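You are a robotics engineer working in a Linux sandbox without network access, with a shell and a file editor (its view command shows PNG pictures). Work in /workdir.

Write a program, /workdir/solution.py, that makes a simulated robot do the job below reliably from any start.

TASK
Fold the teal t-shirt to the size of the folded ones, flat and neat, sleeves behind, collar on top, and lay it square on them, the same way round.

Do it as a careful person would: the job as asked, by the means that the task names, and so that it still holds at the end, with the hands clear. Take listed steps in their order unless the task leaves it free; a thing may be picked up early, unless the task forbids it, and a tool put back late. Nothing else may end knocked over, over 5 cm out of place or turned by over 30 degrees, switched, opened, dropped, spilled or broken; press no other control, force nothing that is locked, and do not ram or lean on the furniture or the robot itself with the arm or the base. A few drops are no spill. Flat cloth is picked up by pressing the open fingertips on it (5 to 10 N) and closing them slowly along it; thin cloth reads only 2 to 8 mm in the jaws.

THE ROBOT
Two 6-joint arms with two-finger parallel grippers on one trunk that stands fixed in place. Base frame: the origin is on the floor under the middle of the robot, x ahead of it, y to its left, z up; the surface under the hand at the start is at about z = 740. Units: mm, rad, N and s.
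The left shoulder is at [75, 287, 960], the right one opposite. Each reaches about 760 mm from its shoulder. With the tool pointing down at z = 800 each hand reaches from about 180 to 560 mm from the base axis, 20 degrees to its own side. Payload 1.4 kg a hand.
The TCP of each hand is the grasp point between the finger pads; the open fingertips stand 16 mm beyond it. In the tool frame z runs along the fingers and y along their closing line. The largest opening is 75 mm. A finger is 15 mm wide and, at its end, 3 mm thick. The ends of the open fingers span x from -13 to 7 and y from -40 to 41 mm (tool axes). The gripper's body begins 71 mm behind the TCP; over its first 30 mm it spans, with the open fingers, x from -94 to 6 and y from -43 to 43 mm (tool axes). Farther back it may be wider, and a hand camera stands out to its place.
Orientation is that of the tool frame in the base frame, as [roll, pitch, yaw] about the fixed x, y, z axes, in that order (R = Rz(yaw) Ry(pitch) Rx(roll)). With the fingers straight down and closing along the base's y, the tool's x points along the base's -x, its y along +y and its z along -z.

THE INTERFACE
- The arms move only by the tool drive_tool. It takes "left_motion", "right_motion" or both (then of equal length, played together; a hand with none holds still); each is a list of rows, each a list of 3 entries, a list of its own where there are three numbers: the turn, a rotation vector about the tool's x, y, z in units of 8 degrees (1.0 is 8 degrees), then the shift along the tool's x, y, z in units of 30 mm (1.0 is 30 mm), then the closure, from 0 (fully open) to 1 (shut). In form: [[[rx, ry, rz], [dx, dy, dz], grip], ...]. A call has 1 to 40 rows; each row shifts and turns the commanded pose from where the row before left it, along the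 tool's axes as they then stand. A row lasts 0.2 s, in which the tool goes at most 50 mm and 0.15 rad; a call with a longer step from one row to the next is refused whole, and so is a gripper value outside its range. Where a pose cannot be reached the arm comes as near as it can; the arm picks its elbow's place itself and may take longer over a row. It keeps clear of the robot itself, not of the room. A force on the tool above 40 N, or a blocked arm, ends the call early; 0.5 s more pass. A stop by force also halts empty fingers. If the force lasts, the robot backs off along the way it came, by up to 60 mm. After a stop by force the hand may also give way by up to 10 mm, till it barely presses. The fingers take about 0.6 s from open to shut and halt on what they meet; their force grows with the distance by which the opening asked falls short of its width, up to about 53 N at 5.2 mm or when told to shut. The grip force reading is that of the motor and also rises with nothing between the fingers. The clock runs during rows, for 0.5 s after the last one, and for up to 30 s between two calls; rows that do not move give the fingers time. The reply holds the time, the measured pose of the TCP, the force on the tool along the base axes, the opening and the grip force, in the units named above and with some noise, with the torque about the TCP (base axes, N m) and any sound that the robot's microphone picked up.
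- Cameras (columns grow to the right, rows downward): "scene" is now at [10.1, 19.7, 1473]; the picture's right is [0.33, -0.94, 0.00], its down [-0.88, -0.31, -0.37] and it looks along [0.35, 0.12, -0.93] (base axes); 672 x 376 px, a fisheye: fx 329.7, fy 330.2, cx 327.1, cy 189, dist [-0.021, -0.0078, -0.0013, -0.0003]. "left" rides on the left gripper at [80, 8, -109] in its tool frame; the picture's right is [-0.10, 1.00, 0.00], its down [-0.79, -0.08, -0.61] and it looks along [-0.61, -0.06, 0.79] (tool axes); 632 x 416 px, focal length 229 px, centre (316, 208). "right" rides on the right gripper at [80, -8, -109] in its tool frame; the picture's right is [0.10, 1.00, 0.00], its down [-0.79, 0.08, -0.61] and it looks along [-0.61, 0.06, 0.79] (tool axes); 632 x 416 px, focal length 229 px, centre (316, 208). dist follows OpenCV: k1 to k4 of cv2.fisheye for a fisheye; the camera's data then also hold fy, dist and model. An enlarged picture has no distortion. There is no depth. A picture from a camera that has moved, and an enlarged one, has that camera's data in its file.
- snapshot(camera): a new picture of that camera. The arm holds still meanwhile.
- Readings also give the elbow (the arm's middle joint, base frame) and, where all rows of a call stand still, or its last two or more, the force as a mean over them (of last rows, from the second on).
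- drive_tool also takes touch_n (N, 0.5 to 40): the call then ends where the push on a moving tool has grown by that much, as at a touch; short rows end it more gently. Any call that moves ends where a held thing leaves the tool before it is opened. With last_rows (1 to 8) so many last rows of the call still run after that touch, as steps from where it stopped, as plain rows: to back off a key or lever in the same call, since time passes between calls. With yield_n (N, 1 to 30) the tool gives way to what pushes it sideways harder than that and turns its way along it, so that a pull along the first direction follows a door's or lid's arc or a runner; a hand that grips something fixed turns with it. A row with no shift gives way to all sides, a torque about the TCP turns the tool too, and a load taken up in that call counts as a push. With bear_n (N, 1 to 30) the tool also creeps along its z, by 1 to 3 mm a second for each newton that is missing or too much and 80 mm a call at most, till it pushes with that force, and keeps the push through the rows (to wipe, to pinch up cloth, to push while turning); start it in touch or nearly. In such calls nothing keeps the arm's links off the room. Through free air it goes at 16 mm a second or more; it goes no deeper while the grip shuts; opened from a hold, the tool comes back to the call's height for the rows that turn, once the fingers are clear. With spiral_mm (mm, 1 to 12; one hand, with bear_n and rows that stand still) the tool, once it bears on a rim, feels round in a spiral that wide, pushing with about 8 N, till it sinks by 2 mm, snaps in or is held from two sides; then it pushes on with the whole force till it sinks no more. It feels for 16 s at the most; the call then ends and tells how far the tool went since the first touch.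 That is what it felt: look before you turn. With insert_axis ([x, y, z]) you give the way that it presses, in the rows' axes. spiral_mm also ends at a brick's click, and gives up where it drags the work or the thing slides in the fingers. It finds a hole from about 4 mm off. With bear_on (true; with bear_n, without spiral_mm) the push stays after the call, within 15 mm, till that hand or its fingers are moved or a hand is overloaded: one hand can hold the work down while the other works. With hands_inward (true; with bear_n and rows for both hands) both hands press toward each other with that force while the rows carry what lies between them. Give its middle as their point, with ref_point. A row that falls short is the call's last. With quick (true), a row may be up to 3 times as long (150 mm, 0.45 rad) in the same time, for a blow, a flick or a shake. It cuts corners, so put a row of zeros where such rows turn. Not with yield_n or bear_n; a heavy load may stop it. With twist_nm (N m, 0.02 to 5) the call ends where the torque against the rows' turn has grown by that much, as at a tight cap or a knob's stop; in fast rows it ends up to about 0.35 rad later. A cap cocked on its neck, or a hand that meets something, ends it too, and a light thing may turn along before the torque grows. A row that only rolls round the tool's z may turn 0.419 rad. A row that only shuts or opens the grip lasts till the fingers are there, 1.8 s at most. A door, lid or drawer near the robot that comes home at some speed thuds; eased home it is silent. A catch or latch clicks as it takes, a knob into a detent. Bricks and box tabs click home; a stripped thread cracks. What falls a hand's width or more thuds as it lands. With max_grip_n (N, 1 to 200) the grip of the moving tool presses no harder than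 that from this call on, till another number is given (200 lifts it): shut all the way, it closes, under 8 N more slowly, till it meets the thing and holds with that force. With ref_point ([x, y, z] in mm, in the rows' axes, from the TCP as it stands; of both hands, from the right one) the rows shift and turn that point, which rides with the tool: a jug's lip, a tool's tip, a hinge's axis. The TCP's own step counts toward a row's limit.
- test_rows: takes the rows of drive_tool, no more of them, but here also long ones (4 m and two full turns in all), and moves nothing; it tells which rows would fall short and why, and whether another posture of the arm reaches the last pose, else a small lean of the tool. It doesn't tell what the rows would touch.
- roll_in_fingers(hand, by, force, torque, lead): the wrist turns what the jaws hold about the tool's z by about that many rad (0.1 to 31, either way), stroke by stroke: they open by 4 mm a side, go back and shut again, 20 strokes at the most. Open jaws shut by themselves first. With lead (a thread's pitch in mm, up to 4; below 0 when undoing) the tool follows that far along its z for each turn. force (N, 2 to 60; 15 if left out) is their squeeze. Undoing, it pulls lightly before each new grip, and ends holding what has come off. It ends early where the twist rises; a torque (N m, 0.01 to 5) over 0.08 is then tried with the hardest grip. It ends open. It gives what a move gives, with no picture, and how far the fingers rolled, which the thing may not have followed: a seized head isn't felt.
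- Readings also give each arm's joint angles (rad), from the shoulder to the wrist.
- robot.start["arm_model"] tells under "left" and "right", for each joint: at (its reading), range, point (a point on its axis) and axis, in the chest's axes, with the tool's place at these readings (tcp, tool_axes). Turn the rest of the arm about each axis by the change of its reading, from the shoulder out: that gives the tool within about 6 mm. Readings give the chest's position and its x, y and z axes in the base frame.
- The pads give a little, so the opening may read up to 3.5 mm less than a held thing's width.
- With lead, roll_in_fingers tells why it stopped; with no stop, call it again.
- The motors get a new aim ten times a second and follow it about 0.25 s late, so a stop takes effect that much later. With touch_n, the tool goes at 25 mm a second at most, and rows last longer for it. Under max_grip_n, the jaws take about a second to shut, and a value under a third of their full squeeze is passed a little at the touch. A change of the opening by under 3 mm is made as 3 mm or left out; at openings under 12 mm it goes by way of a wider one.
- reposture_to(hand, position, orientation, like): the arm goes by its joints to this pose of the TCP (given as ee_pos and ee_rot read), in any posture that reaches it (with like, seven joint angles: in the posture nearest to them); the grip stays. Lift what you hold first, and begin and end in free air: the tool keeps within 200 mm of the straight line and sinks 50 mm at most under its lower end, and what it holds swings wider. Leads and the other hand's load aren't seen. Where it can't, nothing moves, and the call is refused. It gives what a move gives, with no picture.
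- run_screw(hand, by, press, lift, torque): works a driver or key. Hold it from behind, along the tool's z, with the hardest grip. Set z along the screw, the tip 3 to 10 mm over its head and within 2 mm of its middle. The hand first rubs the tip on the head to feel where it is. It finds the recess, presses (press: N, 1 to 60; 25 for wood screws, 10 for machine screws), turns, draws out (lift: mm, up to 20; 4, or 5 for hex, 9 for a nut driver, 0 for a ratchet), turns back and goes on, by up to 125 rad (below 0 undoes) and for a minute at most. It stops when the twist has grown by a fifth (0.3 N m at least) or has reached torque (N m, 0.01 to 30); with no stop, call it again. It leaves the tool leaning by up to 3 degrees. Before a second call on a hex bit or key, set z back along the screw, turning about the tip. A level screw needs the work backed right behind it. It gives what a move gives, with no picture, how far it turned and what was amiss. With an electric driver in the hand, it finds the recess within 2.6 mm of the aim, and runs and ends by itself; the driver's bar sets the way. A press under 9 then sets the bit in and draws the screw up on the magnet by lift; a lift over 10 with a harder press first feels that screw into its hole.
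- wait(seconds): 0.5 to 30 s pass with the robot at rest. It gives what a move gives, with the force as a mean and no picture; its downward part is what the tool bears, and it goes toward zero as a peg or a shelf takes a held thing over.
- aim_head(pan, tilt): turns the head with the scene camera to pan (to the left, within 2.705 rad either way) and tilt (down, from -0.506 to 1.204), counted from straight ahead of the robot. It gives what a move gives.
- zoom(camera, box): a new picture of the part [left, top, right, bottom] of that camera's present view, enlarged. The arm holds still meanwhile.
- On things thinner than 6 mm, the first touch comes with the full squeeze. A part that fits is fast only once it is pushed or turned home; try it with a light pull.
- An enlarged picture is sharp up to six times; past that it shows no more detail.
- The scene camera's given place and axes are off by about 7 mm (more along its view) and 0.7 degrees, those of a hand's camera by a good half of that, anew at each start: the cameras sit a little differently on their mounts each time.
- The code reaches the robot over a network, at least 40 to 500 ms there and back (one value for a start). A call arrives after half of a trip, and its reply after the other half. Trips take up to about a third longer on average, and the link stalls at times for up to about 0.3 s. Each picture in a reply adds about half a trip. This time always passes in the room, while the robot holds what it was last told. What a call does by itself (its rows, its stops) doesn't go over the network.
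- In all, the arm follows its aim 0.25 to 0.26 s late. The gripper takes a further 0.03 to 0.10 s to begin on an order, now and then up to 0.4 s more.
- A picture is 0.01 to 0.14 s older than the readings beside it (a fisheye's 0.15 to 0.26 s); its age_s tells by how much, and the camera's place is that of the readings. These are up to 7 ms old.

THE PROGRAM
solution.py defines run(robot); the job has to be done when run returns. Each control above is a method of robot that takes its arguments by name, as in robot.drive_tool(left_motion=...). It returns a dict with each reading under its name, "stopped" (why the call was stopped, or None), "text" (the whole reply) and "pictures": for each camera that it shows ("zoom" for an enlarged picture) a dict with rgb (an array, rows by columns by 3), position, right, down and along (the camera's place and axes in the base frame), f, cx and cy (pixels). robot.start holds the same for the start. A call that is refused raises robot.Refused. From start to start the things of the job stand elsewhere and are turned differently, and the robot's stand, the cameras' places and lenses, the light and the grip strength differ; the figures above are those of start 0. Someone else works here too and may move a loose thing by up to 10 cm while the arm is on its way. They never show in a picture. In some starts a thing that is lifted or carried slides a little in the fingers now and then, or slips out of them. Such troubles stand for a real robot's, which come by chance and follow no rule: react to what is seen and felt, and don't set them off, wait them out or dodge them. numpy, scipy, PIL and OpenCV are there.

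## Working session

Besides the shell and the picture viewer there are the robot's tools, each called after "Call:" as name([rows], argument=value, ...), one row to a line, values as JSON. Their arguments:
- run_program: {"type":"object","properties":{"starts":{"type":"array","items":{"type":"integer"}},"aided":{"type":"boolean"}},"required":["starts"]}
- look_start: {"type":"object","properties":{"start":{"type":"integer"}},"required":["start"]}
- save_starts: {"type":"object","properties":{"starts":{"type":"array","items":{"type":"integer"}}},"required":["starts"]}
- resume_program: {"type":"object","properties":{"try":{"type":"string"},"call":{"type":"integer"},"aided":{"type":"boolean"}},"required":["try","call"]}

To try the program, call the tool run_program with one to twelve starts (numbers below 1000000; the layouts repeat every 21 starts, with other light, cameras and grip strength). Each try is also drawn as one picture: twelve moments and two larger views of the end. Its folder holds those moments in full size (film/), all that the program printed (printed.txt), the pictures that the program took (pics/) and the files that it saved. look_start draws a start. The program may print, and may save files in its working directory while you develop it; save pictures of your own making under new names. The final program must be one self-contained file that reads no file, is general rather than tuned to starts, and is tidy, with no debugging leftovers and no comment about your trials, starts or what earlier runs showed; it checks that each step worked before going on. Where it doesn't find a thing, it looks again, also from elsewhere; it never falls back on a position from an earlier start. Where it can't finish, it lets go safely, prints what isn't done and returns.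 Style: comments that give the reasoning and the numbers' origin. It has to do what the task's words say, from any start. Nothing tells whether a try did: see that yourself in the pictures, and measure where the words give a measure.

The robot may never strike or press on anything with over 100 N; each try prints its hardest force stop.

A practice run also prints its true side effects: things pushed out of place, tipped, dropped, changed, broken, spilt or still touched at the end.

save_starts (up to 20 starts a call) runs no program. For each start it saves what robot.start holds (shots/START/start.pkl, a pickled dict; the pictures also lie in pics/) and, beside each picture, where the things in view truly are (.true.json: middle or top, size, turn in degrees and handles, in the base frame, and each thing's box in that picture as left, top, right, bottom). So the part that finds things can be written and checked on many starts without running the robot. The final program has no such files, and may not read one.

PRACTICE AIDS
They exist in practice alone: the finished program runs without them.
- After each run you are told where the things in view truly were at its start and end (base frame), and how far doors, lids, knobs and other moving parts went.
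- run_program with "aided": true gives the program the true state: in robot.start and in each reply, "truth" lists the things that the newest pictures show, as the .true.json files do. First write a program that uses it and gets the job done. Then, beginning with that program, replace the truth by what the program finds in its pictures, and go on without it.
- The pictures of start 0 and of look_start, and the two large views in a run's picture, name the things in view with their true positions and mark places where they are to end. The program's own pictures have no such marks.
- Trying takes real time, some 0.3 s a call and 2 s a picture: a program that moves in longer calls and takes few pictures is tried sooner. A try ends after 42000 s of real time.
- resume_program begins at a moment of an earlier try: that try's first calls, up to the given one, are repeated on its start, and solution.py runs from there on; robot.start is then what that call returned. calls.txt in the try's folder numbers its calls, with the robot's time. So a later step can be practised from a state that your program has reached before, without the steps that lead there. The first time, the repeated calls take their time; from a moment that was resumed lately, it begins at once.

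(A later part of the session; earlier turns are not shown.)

```bash
mkdir -p /workdir/dev; cd /workdir; cat > dev/kin.py <<'EOF'
import numpy as np, pickle
from scipy.spatial.transform import Rotation as Rot
d=pickle.load(open('/workdir/shots/0/start.pkl','rb'))
M=d['arm_model']
def fk(h,q,allpts=False):
    m=M[h]; R=np.eye(3); t=np.zeros(3); pts=[]
    for i in range(7):
        a=np.array(m['axis'][i]); p=np.array(m['point'][i])
        pts.append(R@p+t+[0,0,960])
        if not a.any(): continue
        Ri=Rot.from_rotvec(a/np.linalg.norm(a)*(q[i]-m['at'][i])).as_matrix()
        t=R@(p-Ri@p)+t; R=R@Ri
    P=R@np.array(m['tcp'])+t+[0,0,960]; Q=R@np.array(m['tool_axes']).T
    return (P,Q,pts) if allpts else (P,Q)
if __name__=='__main__':
    np.set_printoptions(precision=2,suppress=True)
    for h in ['left','right']:
        for q in ([0,0,0,np.pi/2,np.pi/2,np.pi/2,0],[0,np.pi/2,0,0,0,np.pi/2,0],[0,0,0,0,0,np.pi/2,0]):
            P,Q,pts=fk(h,q,True); print(h,q); print(P); print(Q); print(np.array(pts))
EOF
python3 dev/kin.py
cat > solution.py <<'EOF'
import numpy as np, os, sys, time
def run(robot):
    print(os.getcwd(), os.listdir('.'), os.path.exists('/workdir/dev'))
    print([a for a in dir(robot) if not a.startswith('_')])
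    r=robot.drive_tool(left_motion=[[[0,0,0],[0,1,0],0]]*10, right_motion=[[[0,0,0],[0,-1.3,-0.2],0]]*10)
    print(r['text'], list(r['pictures']))
    for k in range(3):
        r=robot.drive_tool(left_motion=[[[0,0,0],[0,0,0],0]]*1, right_motion=[[[0,0,0],[0,0,0],0]]*1)
        print(r['left_ee_pos'],r['right_ee_pos'],r['clock'])
    r=robot.aim_head(pan=0.0,tilt=1.1)
    print(r['text'], list(r['pictures']))
    r=robot.snapshot(camera='scene')
    r=robot.zoom(camera='scene',box=[220,60,440,280])
    print({k:v for k,v in r['pictures']['zoom'].items() if k!='rgb'}, r['pictures']['zoom']['rgb'].shape)
    r=robot.zoom(camera='scene',box=[280,80,380,160])
    r=robot.zoom(camera='scene',box=[420,130,560,270])
    r=robot.test_rows(left_motion=[[[0,0,0],[-15,-15,8],0]])
    print(r)
    print(robot.start.get('truth'))
EOF
```

```text
left [0, 0, 0, 1.5707963267948966, 1.5707963267948966, 1.5707963267948966, 0]
[ 281.06  300.05 1043.71]
[[-1. -0.  0.]
 [-0.  1. -0.]
 [-0. -0. -1.]]
[[  60.    300.    919.1 ]
 [  80.    299.98  960.  ]
 [  80.    299.98  960.  ]
 [  80.02  299.96 1224.02]
 [ 324.97  299.95 1283.96]
 [ 364.53  300.05 1210.02]
 [ 325.02  299.97 1174.76]]
left [0, 1.5707963267948966, 0, 0, 0, 1.5707963267948966, 0]
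[829.22 300.06 976.01]
[[ 0.  0.  1.]
 [-0.  1. -0.]
 [-1. -0.  0.]]
[[  60.    300.    919.1 ]
 [  80.    299.98  960.  ]
 [  80.    299.98  960.  ]
 [ 344.03  299.97  959.98]
 [ 588.97  299.96 1019.91]
 [ 662.92  300.06 1059.48]
 [ 698.18  299.98 1019.96]]
left [0, 0, 0, 0, 0, 1.5707963267948966, 0]
[  63.99  300.04 1709.22]
[[ 1.  0. -0.]
 [-0.  1. -0.]
 [ 0.  0.  1.]]
[[  60.    300.    919.1 ]
 [  80.    299.98  960.  ]
 [  80.    299.98  960.  ]
 [  80.02  299.96 1224.02]
 [  20.09  299.94 1468.97]
 [ -19.48  300.04 1542.91]
 [  20.04  299.96 1578.17]]
right [0, 0, 0, 1.5707963267948966, 1.5707963267948966, 1.5707963267948966, 0]
[ 280.98 -299.96 1043.7 ]
[[-1.  0. -0.]
 [ 0.  1.  0.]
 [-0.  0. -1.]]
[[  60.   -300.    919.1 ]
 [  79.97 -300.01  960.  ]
 [  79.97 -300.01  960.  ]
 [  80.02 -299.94 1224.05]
 [ 324.94 -299.99 1284.04]
 [ 364.53 -299.96 1209.98]
 [ 324.97 -299.97 1174.73]]
right [0, 1.5707963267948966, 0, 0, 0, 1.5707963267948966, 0]
[ 829.29 -299.98  975.97]
[[ 0. -0.  1.]
 [-0.  1. -0.]
 [-1. -0. -0.]]
[[  60.   -300.    919.1 ]
 [  79.97 -300.01  960.  ]
 [  79.97 -300.01  960.  ]
 [ 344.02 -299.95  959.95]
 [ 588.94 -300.01 1019.93]
 [ 663.   -299.97 1059.52]
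 [ 698.25 -299.99 1019.96]]
right [0, 0, 0, 0, 0, 1.5707963267948966, 0]
[  63.99 -299.95 1709.32]
[[ 1.  0.  0.]
 [-0.  1.  0.]
 [ 0. -0.  1.]]
[[  60.   -300.    919.1 ]
 [  79.97 -300.01  960.  ]
 [  79.97 -300.01  960.  ]
 [  80.02 -299.94 1224.05]
 [  20.04 -299.98 1468.98]
 [ -19.55 -299.94 1543.03]
 [  20.   -299.96 1578.28]]
```

Call:
run_program(starts=[0], aided=true)

```text
start 0: the program ran to its end; ended at 6 s after 10 calls; force stops 0; side effects: none; picture: runs/003_start0/film.png
truly, at the start (base frame, mm): teal t-shirt middle [421.0, 0.0, 742.0], its own corners (two of the hem, then the upper outer ends) [[199.0, -178.0, 742.0], [181.0, 154.0, 742.0], [523.0, 258.0, 743.0], [549.0, -246.0, 743.0]], the middle of its top edge [624.0, 11.0, 742.0], 100% lying open; folded white t-shirt middle [336.0, -409.0, 771.0], turned -73.0 degrees; folded yellow t-shirt middle [346.0, -398.0, 750.0], turned -75.0 degrees
truly, at the end (base frame, mm): teal t-shirt middle [421.0, 0.0, 742.0], its own corners (two of the hem, then the upper outer ends) [[199.0, -178.0, 742.0], [181.0, 154.0, 742.0], [523.0, 258.0, 743.0], [549.0, -246.0, 743.0]], the middle of its top edge [624.0, 11.0, 742.0], 100% lying open; folded white t-shirt middle [336.0, -409.0, 771.0], turned -73.0 degrees; folded yellow t-shirt middle [346.0, -398.0, 750.0], turned -75.0 degrees
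.0
left_joint angles: [-0.269, -0.066, 0.0, 1.812, 1.393, 1.573, -0.271]
left_elbow: [62.9, 301.0, 1223.2]
right_ee_pos: [358.6, -509.2, 999.6]
right_ee_rot: [-3.141, 0.007, -3.141]
right_contact_force: [-0.6, 0.5, 1.2]
right_ft_torque: [-0.02, 0.01, -0.04]
right_gripper_width: 74.9
right_finger_force: 0.0
right_joint angles: [-0.55, 0.529, 0.0, 1.073, 1.532, 1.567, -0.55]
right_elbow: [190.9, -380.0, 1188.2]
chest position: [0.1, 0.1, 960.1]
chest axes: [[1.0, 0.0, 0.0], [0.0, 1.0, 0.0], [0.0, 0.0, 1.0]]
head pan, tilt: [0.002, 1.101] []
{'position': array([2.0800e+01, 2.0000e-01, 1.4788e+03]), 'right': array([ 0.0018, -1.    ,  0.    ]), 'down': array([-0.8915, -0.0016, -0.4531]), 'along': array([ 4.531e-01,  8.000e-04, -8.915e-01]), 'f': 909.9, 'cx': 326.3, 'cy': 398.2, 'age_s': 0.182} (672, 672, 3)
{'stopped': None, 'text': 'left hand would fall short: row 1 (row 1: joint 4 at its end (1 is at the shoulder); short by 316.0 mm and 0.0 rad; no clear posture reaches the last pose from here)', 'left hand would fall short': 'row 1 (row 1: joint 4 at its end (1 is at the shoulder); short by 316.0 mm and 0.0 rad; no clear posture reaches the last pose from here)', 'truth': [{'name': 'teal t-shirt', 'centre': [421.0, 0.0, 742.0], 'corners': [[181.0, 154.0, 742.0], [199.0, -178.0, 742.0], [549.0, -246.0, 743.0], [523.0, 258.0, 743.0]], 'top_z': 748.0, 'own_corners': [[199.0, -178.0, 742.0], [181.0, 154.0, 742.0], [523.0, 258.0, 743.0], [549.0, -246.0, 743.0]], 'lies_open': 1.0, 'neck': [624.0, 11.0, 742.0]}, {'name': 'folded white t-shirt', 'centre': [336.0, -409.0, 771.0], 'size': [189.0, 229.0, 21.0], 'yaw': -73.0, 'tilt': 0, 'foot_top_z': [761.0, 782.0]}, {'name': 'folded yellow t-shirt', 'centre': [346.0, -398.0, 750.0], 'size': [189.0, 229.0, 21.0], 'yaw': -75.0, 'tilt':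 0, 'foot_top_z': [738.0, 762.0]}], 'pictures': {}}
[{'name': 'teal t-shirt', 'centre': [421.0, 0.0, 742.0], 'corners': [[181.0, 154.0, 742.0], [199.0, -178.0, 742.0], [549.0, -246.0, 743.0], [523.0, 258.0, 743.0]], 'top_z': 748.0, 'own_corners': [[199.0, -178.0, 742.0], [181.0, 154.0, 742.0], [523.0, 258.0, 743.0], [549.0, -246.0, 743.0]], 'lies_open': 1.0, 'neck': [624.0, 11.0, 742.0]}, {'name': 'folded white t-shirt', 'centre': [336.0, -409.0, 771.0], 'size': [189.0, 229.0, 21.0], 'yaw': -73.0, 'tilt': 0, 'foot_top_z': [761.0, 782.0]}, {'name': 'folded yellow t-shirt', 'centre': [346.0, -398.0, 750.0], 'size': [189.0, 229.0, 21.0], 'yaw': -75.0, 'tilt': 0, 'foot_top_z': [738.0, 762.0]}]
```

```bash
cd /workdir; ls -R runs/003_start0; head -c 1500 runs/003_start0/printed.txt; cat runs/003_start0/calls.txt | cut -c1-300; grep -n '^\[' runs/003_start0/printed.txt | cut -c1-200
```

```text
runs/003_start0:
calls.txt
film
film.png
pics
printed.txt
solution.py

runs/003_start0/film:
00_0s.png
01_0s.png
02_6s.png
03_6s.png
04_6s.png
05_6s.png
06_6s.png
07_6s.png
08_6s.png
09_6s.png
10_6s.png
11_6s.png

runs/003_start0/pics:
000_left.json
000_left.png
000_right.json
000_right.png
000_scene.json
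000_scene.png
007_scene.json
007_scene.png
008_zoom.json
008_zoom.png
009_zoom.json
009_zoom.png
010_zoom.json
010_zoom.png
/workdir/runs/003_start0 ['.link', 'solution.py', 'printed.txt', 'pics'] True
['Refused', 'start']
clock: 2.4
left_ee_pos: [260.9, 366.4, 999.0]
left_ee_rot: [3.138, 0.0, -3.124]
left_contact_force: [-1.5, -0.2, -1.9]
left_ft_torque: [-0.01, 0.04, -0.01]
left_gripper_width: 74.9
left_finger_force: 0.1
left_joint angles: [-0.265, -0.068, 0.0, 1.815, 1.393, 1.574, -0.248]
left_elbow: [61.8, 301.0, 1223.0]
right_ee_pos: [360.2, -509.6, 998.6]
right_ee_rot: [-3.136, 0.014, 3.135]
right_contact_force: [-3.6, 2.5, -1.7]
right_ft_torque: [0.01, -0.03, -0.03]
right_gripper_width: 74.9
right_finger_force: 0.1
right_joint angles: [-0.548, 0.527, 0.0, 1.077, 1.522, 1.569, -0.541]
right_elbow: [190.9, -380.0, 1188.2]
right hand out of reach, approached as far as the arm can: row 9 (row 9: joint 4 at its end (1 is at the shoulder); short by 16.0 mm and 0.0 rad)
left joints allow a turn about the tool's z of: [1.745, -2.443]
right joints allow a turn about the tool's z of: [0.175, -1.396]
chest position: [0.1, 0.1, 960.1]
chest axes: [[1.0, 0.0, 0.0], [0.0, 1.0, 0.0], [0.0, 0.0, 1.0]]
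head pan, tilt: [0.337, 1.194] []
[261.4, 368.1, 999.2] [358.5, -509.2, 999.6] 3.1
[261.4, 368.1, 999.2] [358.5, -509.2, 999.6] 3.9
[261.5, 368.2, 999.3] [358.5, -509.3, 999.6] 4.6
clock: 5.9
left_ee_pos: [261.6, 368.1, 999.3]
left_ee_rot: [3.14, 0.0, 3.141]
left_contact_force: [-2.2, -0.2, -1.2]
left_ft_torque: [0.02, 0.04, 0.04]
left_gripper_width: 74.9
left_finger_force: 0.0
left_joint angles: [-0.269, -0.1 2.4 s drive_tool
2 3.1 s drive_tool
3 3.9 s drive_tool
4 4.6 s drive_tool
5 5.9 s aim_head
6 6.0 s snapshot
7 6.0 s zoom
8 6.1 s zoom
9 6.2 s zoom
10 6.3 s test_rows
2:['Refused', 'start']
26:[261.4, 368.1, 999.2] [358.5, -509.2, 999.6] 3.1
27:[261.4, 368.1, 999.2] [358.5, -509.2, 999.6] 3.9
28:[261.5, 368.2, 999.3] [358.5, -509.3, 999.6] 4.6
51:[{'name': 'teal t-shirt', 'centre': [421.0, 0.0, 742.0], 'corners': [[181.0, 154.0, 742.0], [199.0, -178.0, 742.0], [549.0, -246.0, 743.0], [523.0, 258.0, 743.0]], 'top_z': 748.0, 'own_corners': [[
```

View /workdir/runs/003_start0/film.png

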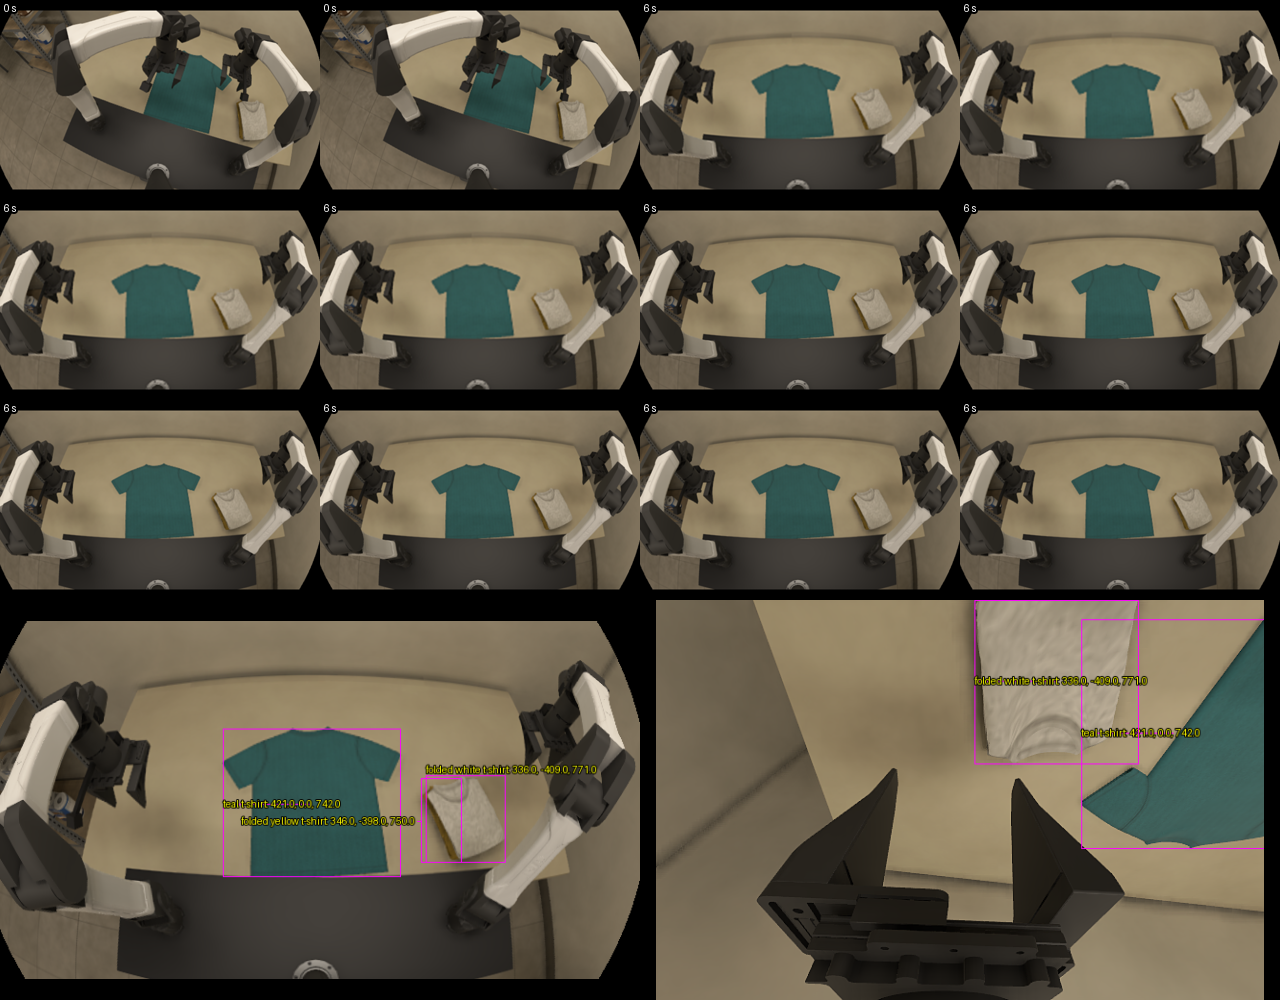

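View /workdir/runs/003_start0/pics/008_zoom.png

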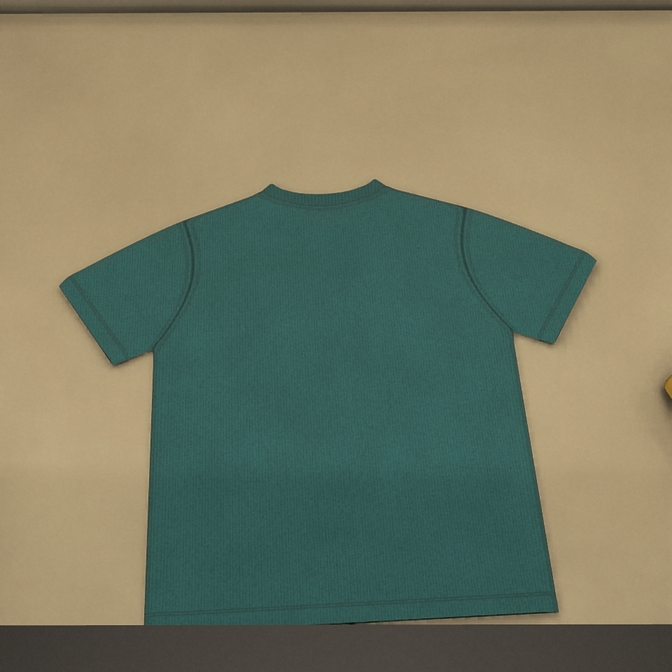

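View /workdir/runs/003_start0/pics/010_zoom.png

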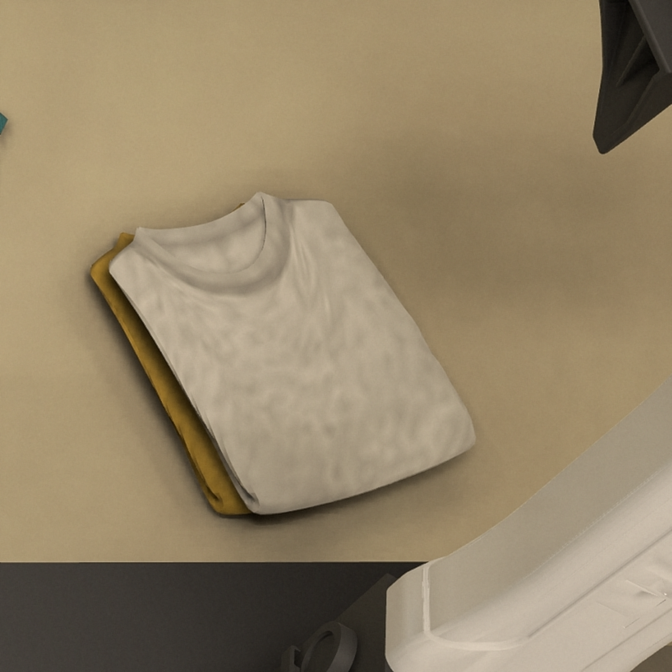

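```bash
cd /workdir; cat runs/003_start0/pics/00[789]*.json runs/003_start0/pics/010*.json
```

```text
{"position": [20.8, 0.2, 1478.8], "right": [0.0018, -1.0, 0.0], "down": [-0.8915, -0.0016, -0.4531], "along": [0.4531, 0.0008, -0.8915], "f": 329.7, "cx": 327.1, "cy": 189.0, "fy": 330.2, "dist": [-0.021, -0.0078, -0.0013, -0.0003], "model": "fisheye", "age_s": 0.168}{"position": [20.8, 0.2, 1478.8], "right": [0.0018, -1.0, 0.0], "down": [-0.8915, -0.0016, -0.4531], "along": [0.4531, 0.0008, -0.8915], "f": 909.9, "cx": 326.3, "cy": 398.2, "age_s": 0.182}{"position": [20.8, 0.2, 1478.8], "right": [0.0017, -1.0, 0.0], "down": [-0.8915, -0.0016, -0.4531], "along": [0.4531, 0.0008, -0.8915], "f": 2112.5, "cx": 316.0, "cy": 795.0, "age_s": 0.172}{"position": [20.8, 0.2, 1478.8], "right": [0.0017, -1.0, 0.0], "down": [-0.8915, -0.0015, -0.4531], "along": [0.4531, 0.0008, -0.8915], "f": 1108.4, "cx": -321.5, "cy": 287.1, "age_s": 0.173}
```

```bash
cd /workdir; cat > dev/lib.py <<'EOF'
import numpy as np, cv2, time
from scipy.spatial.transform import Rotation as Rot
np.set_printoptions(precision=1,suppress=True,linewidth=160)
H=('left','right')
DOWN=np.diag([-1.,1,-1])
def Rz(a): return Rot.from_euler('z',a,degrees=True).as_matrix()
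def Ry(a): return Rot.from_euler('y',a,degrees=True).as_matrix()
def Rx(a): return Rot.from_euler('x',a,degrees=True).as_matrix()
def ori(yaw,pitch=0,roll=0):
    "yaw 0: camera toward robot. pitch>0: fingers point away from the camera side (forward); roll>0: fingers point to +y(local)"
    return Rz(yaw)@Ry(-pitch)@Rx(roll)@DOWN
def slerp(A,B,t): return A@Rot.from_rotvec(t*Rot.from_matrix(A.T@B).as_rotvec()).as_matrix()
def ang(A,B): return np.linalg.norm(Rot.from_matrix(A.T@B).as_rotvec())
def project(c,P):
    d=np.asarray(P,float)-c['position']
    x,y,z=d@c['right'],d@c['down'],d@c['along']
    if c.get('model')=='fisheye':
        r=np.hypot(x,y)+1e-9; th=np.arctan2(r,z); k=c['dist']
        td=th*(1+k[0]*th**2+k[1]*th**4+k[2]*th**6+k[3]*th**8)
        return np.stack([c['cx']+c['f']*td*x/r,c['cy']+c['fy']*td*y/r],-1)
    return np.stack([c['cx']+c['f']*x/z,c['cy']+c['f']*y/z],-1)
def topview(c,z,x0=120,x1=800,y0=-650,y1=450,s=1.0):
    X,Y=np.meshgrid(np.arange(x1,x0,-s),np.arange(y1,y0,-s),indexing='ij')
    uv=project(c,np.stack([X,Y,np.full_like(X,z,dtype=float)],-1)).astype(np.float32)
    return cv2.remap(c['rgb'],uv[...,0],uv[...,1],cv2.INTER_LINEAR)
class Bot:
    def __init__(s,robot):
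        s.r=robot; s.last=robot.start; s.cmd={}; s.g={}; s.n=0
        for h in H:
            s.cmd[h]=s.pose(h); s.g[h]=0.0 if s.last[h+'_gripper_width']>70 else (1.0 if s.last[h+'_finger_force']>8 else 1-s.last[h+'_gripper_width']/75)
        s.cam=robot.start['pictures'].get('scene')
    def pose(s,h): return np.array(s.last[h+'_ee_pos']),Rot.from_euler('xyz',s.last[h+'_ee_rot']).as_matrix()
    def show(s,tag):
        o=f"[{s.n} t={s.last['clock']}] {tag}"
        for h in H:
            P,R=s.pose(h)
            o+=f"\n    {h[0]} {P} err {P-s.cmd[h][0]} a{np.degrees(ang(R,s.cmd[h][1])):.1f} F{s.last[h+'_contact_force']} w{s.last[h+'_gripper_width']} g{s.last[h+'_finger_force']}"
        std=('clock','left_','right_','chest','head pan','left joints allow','right joints allow')
        ex=[l for l in s.last['text'].split('\n') if not l.startswith(std)]
        if s.last['stopped']: ex.append('STOP '+str(s.last['stopped']))
        print(o,*['\n    ! '+e for e in ex])
    def play(s,tag='',rebase=False,**kw):
        tr={h:kw.pop(h) for h in H if h in kw}
        n=max(len(t) for t in tr.values())
        for h in tr: tr[h]=list(tr[h])+[tr[h][-1]]*(n-len(tr[h]))
        for i in range(0,n,40):
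            a={}
            for h,t in tr.items():
                P,R=s.cmd[h]; rows=[]
                for Q,S,g in t[i:i+40]:
                    rows.append([(Rot.from_matrix(R.T@S).as_rotvec()/np.radians(8)).tolist(),(R.T@(Q-P)/30).tolist(),float(np.clip(g,0,1))]); P,R=Q,S
                a[h+'_motion']=rows; s.cmd[h]=(np.array(P),R); s.g[h]=rows[-1][2]
            s.last=s.r.drive_tool(**a,**kw); s.n+=1
            s.show(tag)
            if s.last['stopped'] or rebase or 'out of reach' in s.last['text']:
                for h in tr: s.cmd[h]=s.pose(h)
                break
        return s.last
    def go(s,tag='',v=30,w=0.12,hold=0,**kw):
        "left=(P,R,g) with None for keep"
        tg={h:kw.pop(h) for h in H if h in kw}; n=1
        for h,t in tg.items():
            t=list(t)+[None]*(3-len(t)); P,R=s.cmd[h]
            tg[h]=(P if t[0] is None else np.array(t[0],float),R if t[1] is None else t[1],s.g[h] if t[2] is None else t[2])
            n=max(n,int(np.ceil(np.linalg.norm(tg[h][0]-P)/v)),int(np.ceil(ang(R,tg[h][1])/w)))
        for h,(Q,S,g) in tg.items():
            P,R=s.cmd[h]
            kw[h]=[(P+(Q-P)*k/n,slerp(R,S,k/n),g) for k in range(1,n+1)]+[(Q,S,g)]*hold
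        return s.play(tag,**kw)
    def call(s,name,**kw):
        r=getattr(s.r,name)(**kw); s.n+=1
        if 'left_ee_pos' in r: s.last=r
        return r
    def snap(s,cam='scene'):
        c=s.call('snapshot',camera=cam)['pictures'][cam]
        if cam=='scene': s.cam=c
        print(f'  pic {s.n} {cam}')
        return c
    def zoom(s,box,cam='scene'):
        c=s.call('zoom',camera=cam,box=[int(b) for b in box])['pictures']['zoom']; print(f'  pic {s.n} zoom'); return c
    def zoom_at(s,P,half):
        u,v=project(s.cam,P); return s.zoom([max(u-half,0),max(v-half,0),min(u+half,671),min(v+half,375)])
    def truth(s):
        for t in s.last.get('truth',[]):
            if 'teal' in t['name']: print('  truth',{k:v for k,v in t.items() if k not in('name','box','corners')})
EOF
cat > dev/sheet.py <<'EOF'
import sys,glob,os
from PIL import Image, ImageDraw
def sheet(files,out,w=500,cols=4):
    ims=[Image.open(f).convert('RGB') for f in files]
    ims=[i.resize((w,int(i.height*w/i.width)),Image.LANCZOS) for i in ims]
    rows=[ims[i:i+cols] for i in range(0,len(ims),cols)]
    W=Image.new('RGB',(w*min(cols,len(ims)),sum(max(i.height for i in r) for r in rows))); y=0;k=0
    D=ImageDraw.Draw(W)
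    for r in rows:
        for j,i in enumerate(r):
            W.paste(i,(j*w,y)); D.text((j*w+3,y+3),'/'.join(files[k].split('/')[1::2]),fill=(255,255,0)); k+=1
        y+=max(i.height for i in r)
    W.save(out)
if __name__=='__main__':
    run=sys.argv[1]
    if run=='last': run=sorted(glob.glob('runs/*'))[-1]
    else: run=glob.glob(f'runs/{run}*')[0]
    lo=int(sys.argv[2]) if len(sys.argv)>2 else 1
    hi=int(sys.argv[3]) if len(sys.argv)>3 else 9999
    w=int(sys.argv[4]) if len(sys.argv)>4 else 480
    cols=int(sys.argv[5]) if len(sys.argv)>5 else 4
    fs=[f for f in sorted(glob.glob(run+'/pics/*.png')) if lo<=int(os.path.basename(f).split('_')[0])<=hi]
    sheet(fs,'pics/sheet.png',w,cols); print(run,len(fs))
EOF
cat > dev/mk.sh <<'EOF'
#!/bin/bash
cd /workdir; cat dev/lib.py "$@" > solution.py
EOF
chmod +x dev/mk.sh
cat > dev/e1.py <<'EOF'
def run(robot):
    b=Bot(robot); t0=time.time()
    b.call('aim_head',pan=0.0,tilt=1.1); b.snap()
    # right hand pinches the right side edge in the middle, left hand watches from the side
    G=np.array([330,-150,756.])
    b.go('over',left=((330,130,830),ori(-80,35),0),right=(G+[0,0,50],ori(0),0.5),hold=2)
    b.snap('left')
    b.go('near',right=(G+[0,0,15],),hold=2)
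    b.go('touch',right=(G+[0,0,-15],),v=4,touch_n=4)
    b.go('still',right=(None,),hold=2)
    b.snap('right'); b.snap('left')
    P,R=b.cmd['right']
    b.play('bear',right=[(P,R,.5)]*4,bear_n=7,rebase=True)
    P,R=b.cmd['right']
    b.play('pinch',right=[(P,R,g) for g in np.linspace(.5,1,10)]+[(P,R,1)]*2,bear_n=7,rebase=True)
    b.snap('right'); b.snap('left')
    P,R=b.cmd['right']
    b.go('lift',right=(P+[0,10,40],),v=10,hold=2)
    b.snap('right'); b.snap('left'); b.truth()
    b.go('lift',right=(P+[0,60,100],),v=10,hold=2)
    b.snap('right'); b.snap('left'); b.zoom([220,60,440,280]); b.truth()
    b.go('down',right=(P+[0,130,20],),v=10,hold=2)
    b.snap('left')
    b.go('open',right=(None,None,0.5),hold=3)
    b.go('up',right=(P+[0,130,100],),v=20,hold=2)
    b.snap('left')
    b.go('away',right=((300,-450,900),),hold=2)
    b.zoom([220,60,440,280]); b.truth()
    print('real',time.time()-t0)
EOF
dev/mk.sh dev/e1.py
```

```text
(no output)
```

Call:
run_program(starts=[0], aided=true)

```text
start 0: the program ran to its end; ended at 31 s after 27 calls; force stops 0; side effects: none; picture: runs/004_start0/film.png
truly, at the start (base frame, mm): teal t-shirt middle [421.0, 0.0, 742.0], its own corners (two of the hem, then the upper outer ends) [[199.0, -178.0, 742.0], [181.0, 154.0, 742.0], [523.0, 258.0, 743.0], [549.0, -246.0, 743.0]], the middle of its top edge [624.0, 11.0, 742.0], 100% lying open; folded white t-shirt middle [336.0, -409.0, 771.0], turned -73.0 degrees; folded yellow t-shirt middle [346.0, -398.0, 750.0], turned -75.0 degrees
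truly, at the end (base frame, mm): teal t-shirt middle [412.0, 14.0, 745.0], its own corners (two of the hem, then the upper outer ends) [[313.0, -102.0, 745.0], [176.0, 138.0, 742.0], [515.0, 252.0, 742.0], [465.0, -202.0, 741.0]], the middle of its top edge [618.0, 5.0, 742.0], 84% lying open; folded white t-shirt middle [336.0, -409.0, 771.0], turned -73.0 degrees; folded yellow t-shirt middle [346.0, -398.0, 750.0], turned -75.0 degrees
s far along as the tool got
[7 t=9.4] still
    l [329.  131.5 829. ] err [-1.   1.5 -1. ] a1.0 F[0.6, 0.1, 0.2] w74.9 g0.1
    r [ 327.6 -150.   758.1] err [0.4 0.1 0.1] a0.1 F[-0.7, -0.8, 2.0] w38.2 g0.0
  pic 8 right
  pic 9 left
[10 t=10.9] bear
    l [329.  131.5 829. ] err [-1.   1.5 -1. ] a1.0 F[0.1, 0.3, 0.7] w74.9 g0.0
    r [ 327.1 -150.5  756.8] err [-0.1 -0.4 -1.2] a0.1 F[-0.8, -1.9, 13.6] w37.8 g0.1
[11 t=14.8] pinch
    l [329.  131.5 829. ] err [-1.   1.5 -1. ] a1.0 F[-0.5, -0.1, -0.1] w74.9 g0.1
    r [ 327.1 -148.1  757. ] err [0.  2.4 0.2] a0.6 F[-2.0, -1.4, 9.4] w3.6 g34.3
  pic 12 right
  pic 13 left
[14 t=17.0] lift
    l [329.  131.6 829. ] err [-1.   1.6 -1. ] a1.0 F[-0.5, -0.5, 0.5] w74.9 g0.0
    r [ 326.7 -137.8  793.1] err [-0.4  0.3 -3.9] a0.6 F[0.5, -0.6, -1.5] w3.6 g34.4
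  pic 15 right
  pic 16 left
  truth {'centre': [417.0, -5.0, 745.0], 'top_z': 789.0, 'own_corners': [[230.0, -186.0, 742.0], [176.0, 139.0, 742.0], [514.0, 252.0, 742.0], [532.0, -245.0, 742.0]], 'lies_open': 1.0, 'neck': [619.0, 6.0, 742.0]}
[17 t=19.7] lift
    l [329.  131.6 829. ] err [-1.   1.6 -1. ] a1.0 F[0.6, 0.3, -0.6] w74.9 g0.1
    r [328.5 -89.2 851.6] err [ 1.4 -1.1 -5.4] a0.5 F[-0.5, -0.4, -2.5] w3.6 g34.8
  pic 18 right
  pic 19 left
  pic 20 zoom
  truth {'centre': [414.0, 7.0, 754.0], 'top_z': 847.0, 'own_corners': [[301.0, -130.0, 759.0], [175.0, 138.0, 742.0], [515.0, 252.0, 742.0], [475.0, -209.0, 741.0]], 'lies_open': 0.87, 'neck': [618.0, 5.0, 742.0]}
[21 t=23.1] down
    l [329.  131.6 829. ] err [-1.   1.6 -1. ] a1.0 F[0.1, -0.3, 0.8] w74.9 g0.0
    r [327.  -21.3 773.2] err [-0.1 -3.2 -3.8] a0.6 F[-2.7, -2.0, 1.5] w3.6 g33.7
  pic 22 left
[23 t=24.8] open
    l [329.  131.6 829. ] err [-1.   1.6 -1. ] a1.0 F[1.1, -0.4, 0.2] w74.9 g0.1
    r [327.4 -20.7 773.3] err [ 0.3 -2.6 -3.7] a0.5 F[-1.4, -1.7, 0.8] w37.4 g0.0
[24 t=26.5] up
    l [329.  131.6 829. ] err [-1.   1.6 -1. ] a1.0 F[-0.4, -0.1, -0.1] w74.9 g0.1
    r [327.  -19.  850.1] err [-0.1 -0.9 -6.9] a0.5 F[0.3, 0.6, -1.1] w37.4 g0.0
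  pic 25 left
[26 t=30.6] away
    l [329.  131.5 829. ] err [-1.   1.5 -1. ] a1.0 F[0.3, -0.1, -0.1] w74.9 g0.0
    r [ 297.4 -451.9  899.1] err [-2.6 -1.9 -0.9] a1.5 F[-2.9, 0.6, -1.0] w37.4 g0.0
  pic 27 zoom
  truth {'centre': [412.0, 14.0, 745.0], 'top_z': 774.0, 'own_corners': [[313.0, -102.0, 745.0], [176.0, 138.0, 742.0], [515.0, 252.0, 742.0], [465.0, -202.0, 741.0]], 'lies_open': 0.84, 'neck': [618.0, 5.0, 742.0]}
real 118.45201325416565
```

```bash
cd /workdir; python3 dev/sheet.py last; cat $(ls -d runs/* | tail -1)/printed.txt
```

```text
runs/004_start0 14
  pic 2 scene
[3 t=4.9] over
    l [328.9 131.6 829. ] err [-1.1  1.6 -1. ] a1.0 F[0.9, -0.1, 0.4] w74.9 g0.1
    r [ 329.8 -150.7  805.9] err [-0.2 -0.7 -0.1] a0.8 F[0.8, 0.1, 0.2] w38.2 g0.0
  pic 4 left
[5 t=6.4] near
    l [329.1 131.5 829.1] err [-0.9  1.5 -0.9] a0.9 F[-0.5, -1.5, 1.1] w74.9 g0.1
    r [ 329.4 -150.   772.6] err [-0.6  0.   1.6] a0.7 F[-0.1, -0.5, 1.6] w38.2 g0.1
[6 t=8.2] touch
    l [329.  131.5 829. ] err [-1.   1.5 -1. ] a1.0 F[0.0, -0.7, -0.4] w74.9 g0.1
    r [ 327.2 -150.1  758. ] err [-2.8 -0.1 17. ] a0.8 F[2.5, -0.3, 3.3] w38.2 g0.0 
    ! stopped in row 6 (right hand): the force on the tool changed by as much as was asked; the commanded pose now lies on the row's line, as far along as the tool got 
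    ! STOP stopped in row 6 (right hand): the force on the tool changed by as much as was asked; the commanded pose now lies on the row's line, as far along as the tool got
[7 t=9.4] still
    l [329.  131.5 829. ] err [-1.   1.5 -1. ] a1.0 F[0.6, 0.1, 0.2] w74.9 g0.1
    r [ 327.6 -150.   758.1] err [0.4 0.1 0.1] a0.1 F[-0.7, -0.8, 2.0] w38.2 g0.0
  pic 8 right
  pic 9 left
[10 t=10.9] bear
    l [329.  131.5 829. ] err [-1.   1.5 -1. ] a1.0 F[0.1, 0.3, 0.7] w74.9 g0.0
    r [ 327.1 -150.5  756.8] err [-0.1 -0.4 -1.2] a0.1 F[-0.8, -1.9, 13.6] w37.8 g0.1
[11 t=14.8] pinch
    l [329.  131.5 829. ] err [-1.   1.5 -1. ] a1.0 F[-0.5, -0.1, -0.1] w74.9 g0.1
    r [ 327.1 -148.1  757. ] err [0.  2.4 0.2] a0.6 F[-2.0, -1.4, 9.4] w3.6 g34.3
  pic 12 right
  pic 13 left
[14 t=17.0] lift
    l [329.  131.6 829. ] err [-1.   1.6 -1. ] a1.0 F[-0.5, -0.5, 0.5] w74.9 g0.0
    r [ 326.7 -137.8  793.1] err [-0.4  0.3 -3.9] a0.6 F[0.5, -0.6, -1.5] w3.6 g34.4
  pic 15 right
  pic 16 left
  truth {'centre': [417.0, -5.0, 745.0], 'top_z': 789.0, 'own_corners': [[230.0, -186.0, 742.0], [176.0, 139.0, 742.0], [514.0, 252.0, 742.0], [532.0, -245.0, 742.0]], 'lies_open': 1.0, 'neck': [619.0, 6.0, 742.0]}
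[17 t=19.7] lift
    l [329.  131.6 829. ] err [-1.   1.6 -1. ] a1.0 F[0.6, 0.3, -0.6] w74.9 g0.1
    r [328.5 -89.2 851.6] err [ 1.4 -1.1 -5.4] a0.5 F[-0.5, -0.4, -2.5] w3.6 g34.8
  pic 18 right
  pic 19 left
  pic 20 zoom
  truth {'centre': [414.0, 7.0, 754.0], 'top_z': 847.0, 'own_corners': [[301.0, -130.0, 759.0], [175.0, 138.0, 742.0], [515.0, 252.0, 742.0], [475.0, -209.0, 741.0]], 'lies_open': 0.87, 'neck': [618.0, 5.0, 742.0]}
[21 t=23.1] down
    l [329.  131.6 829. ] err [-1.   1.6 -1. ] a1.0 F[0.1, -0.3, 0.8] w74.9 g0.0
    r [327.  -21.3 773.2] err [-0.1 -3.2 -3.8] a0.6 F[-2.7, -2.0, 1.5] w3.6 g33.7
  pic 22 left
[23 t=24.8] open
    l [329.  131.6 829. ] err [-1.   1.6 -1. ] a1.0 F[1.1, -0.4, 0.2] w74.9 g0.1
    r [327.4 -20.7 773.3] err [ 0.3 -2.6 -3.7] a0.5 F[-1.4, -1.7, 0.8] w37.4 g0.0
[24 t=26.5] up
    l [329.  131.6 829. ] err [-1.   1.6 -1. ] a1.0 F[-0.4, -0.1, -0.1] w74.9 g0.1
    r [327.  -19.  850.1] err [-0.1 -0.9 -6.9] a0.5 F[0.3, 0.6, -1.1] w37.4 g0.0
  pic 25 left
[26 t=30.6] away
    l [329.  131.5 829. ] err [-1.   1.5 -1. ] a1.0 F[0.3, -0.1, -0.1] w74.9 g0.0
    r [ 297.4 -451.9  899.1] err [-2.6 -1.9 -0.9] a1.5 F[-2.9, 0.6, -1.0] w37.4 g0.0
  pic 27 zoom
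  truth {'centre': [412.0, 14.0, 745.0], 'top_z': 774.0, 'own_corners': [[313.0, -102.0, 745.0], [176.0, 138.0, 742.0], [515.0, 252.0, 742.0], [465.0, -202.0, 741.0]], 'lies_open': 0.84, 'neck': [618.0, 5.0, 742.0]}
real 118.45201325416565
```

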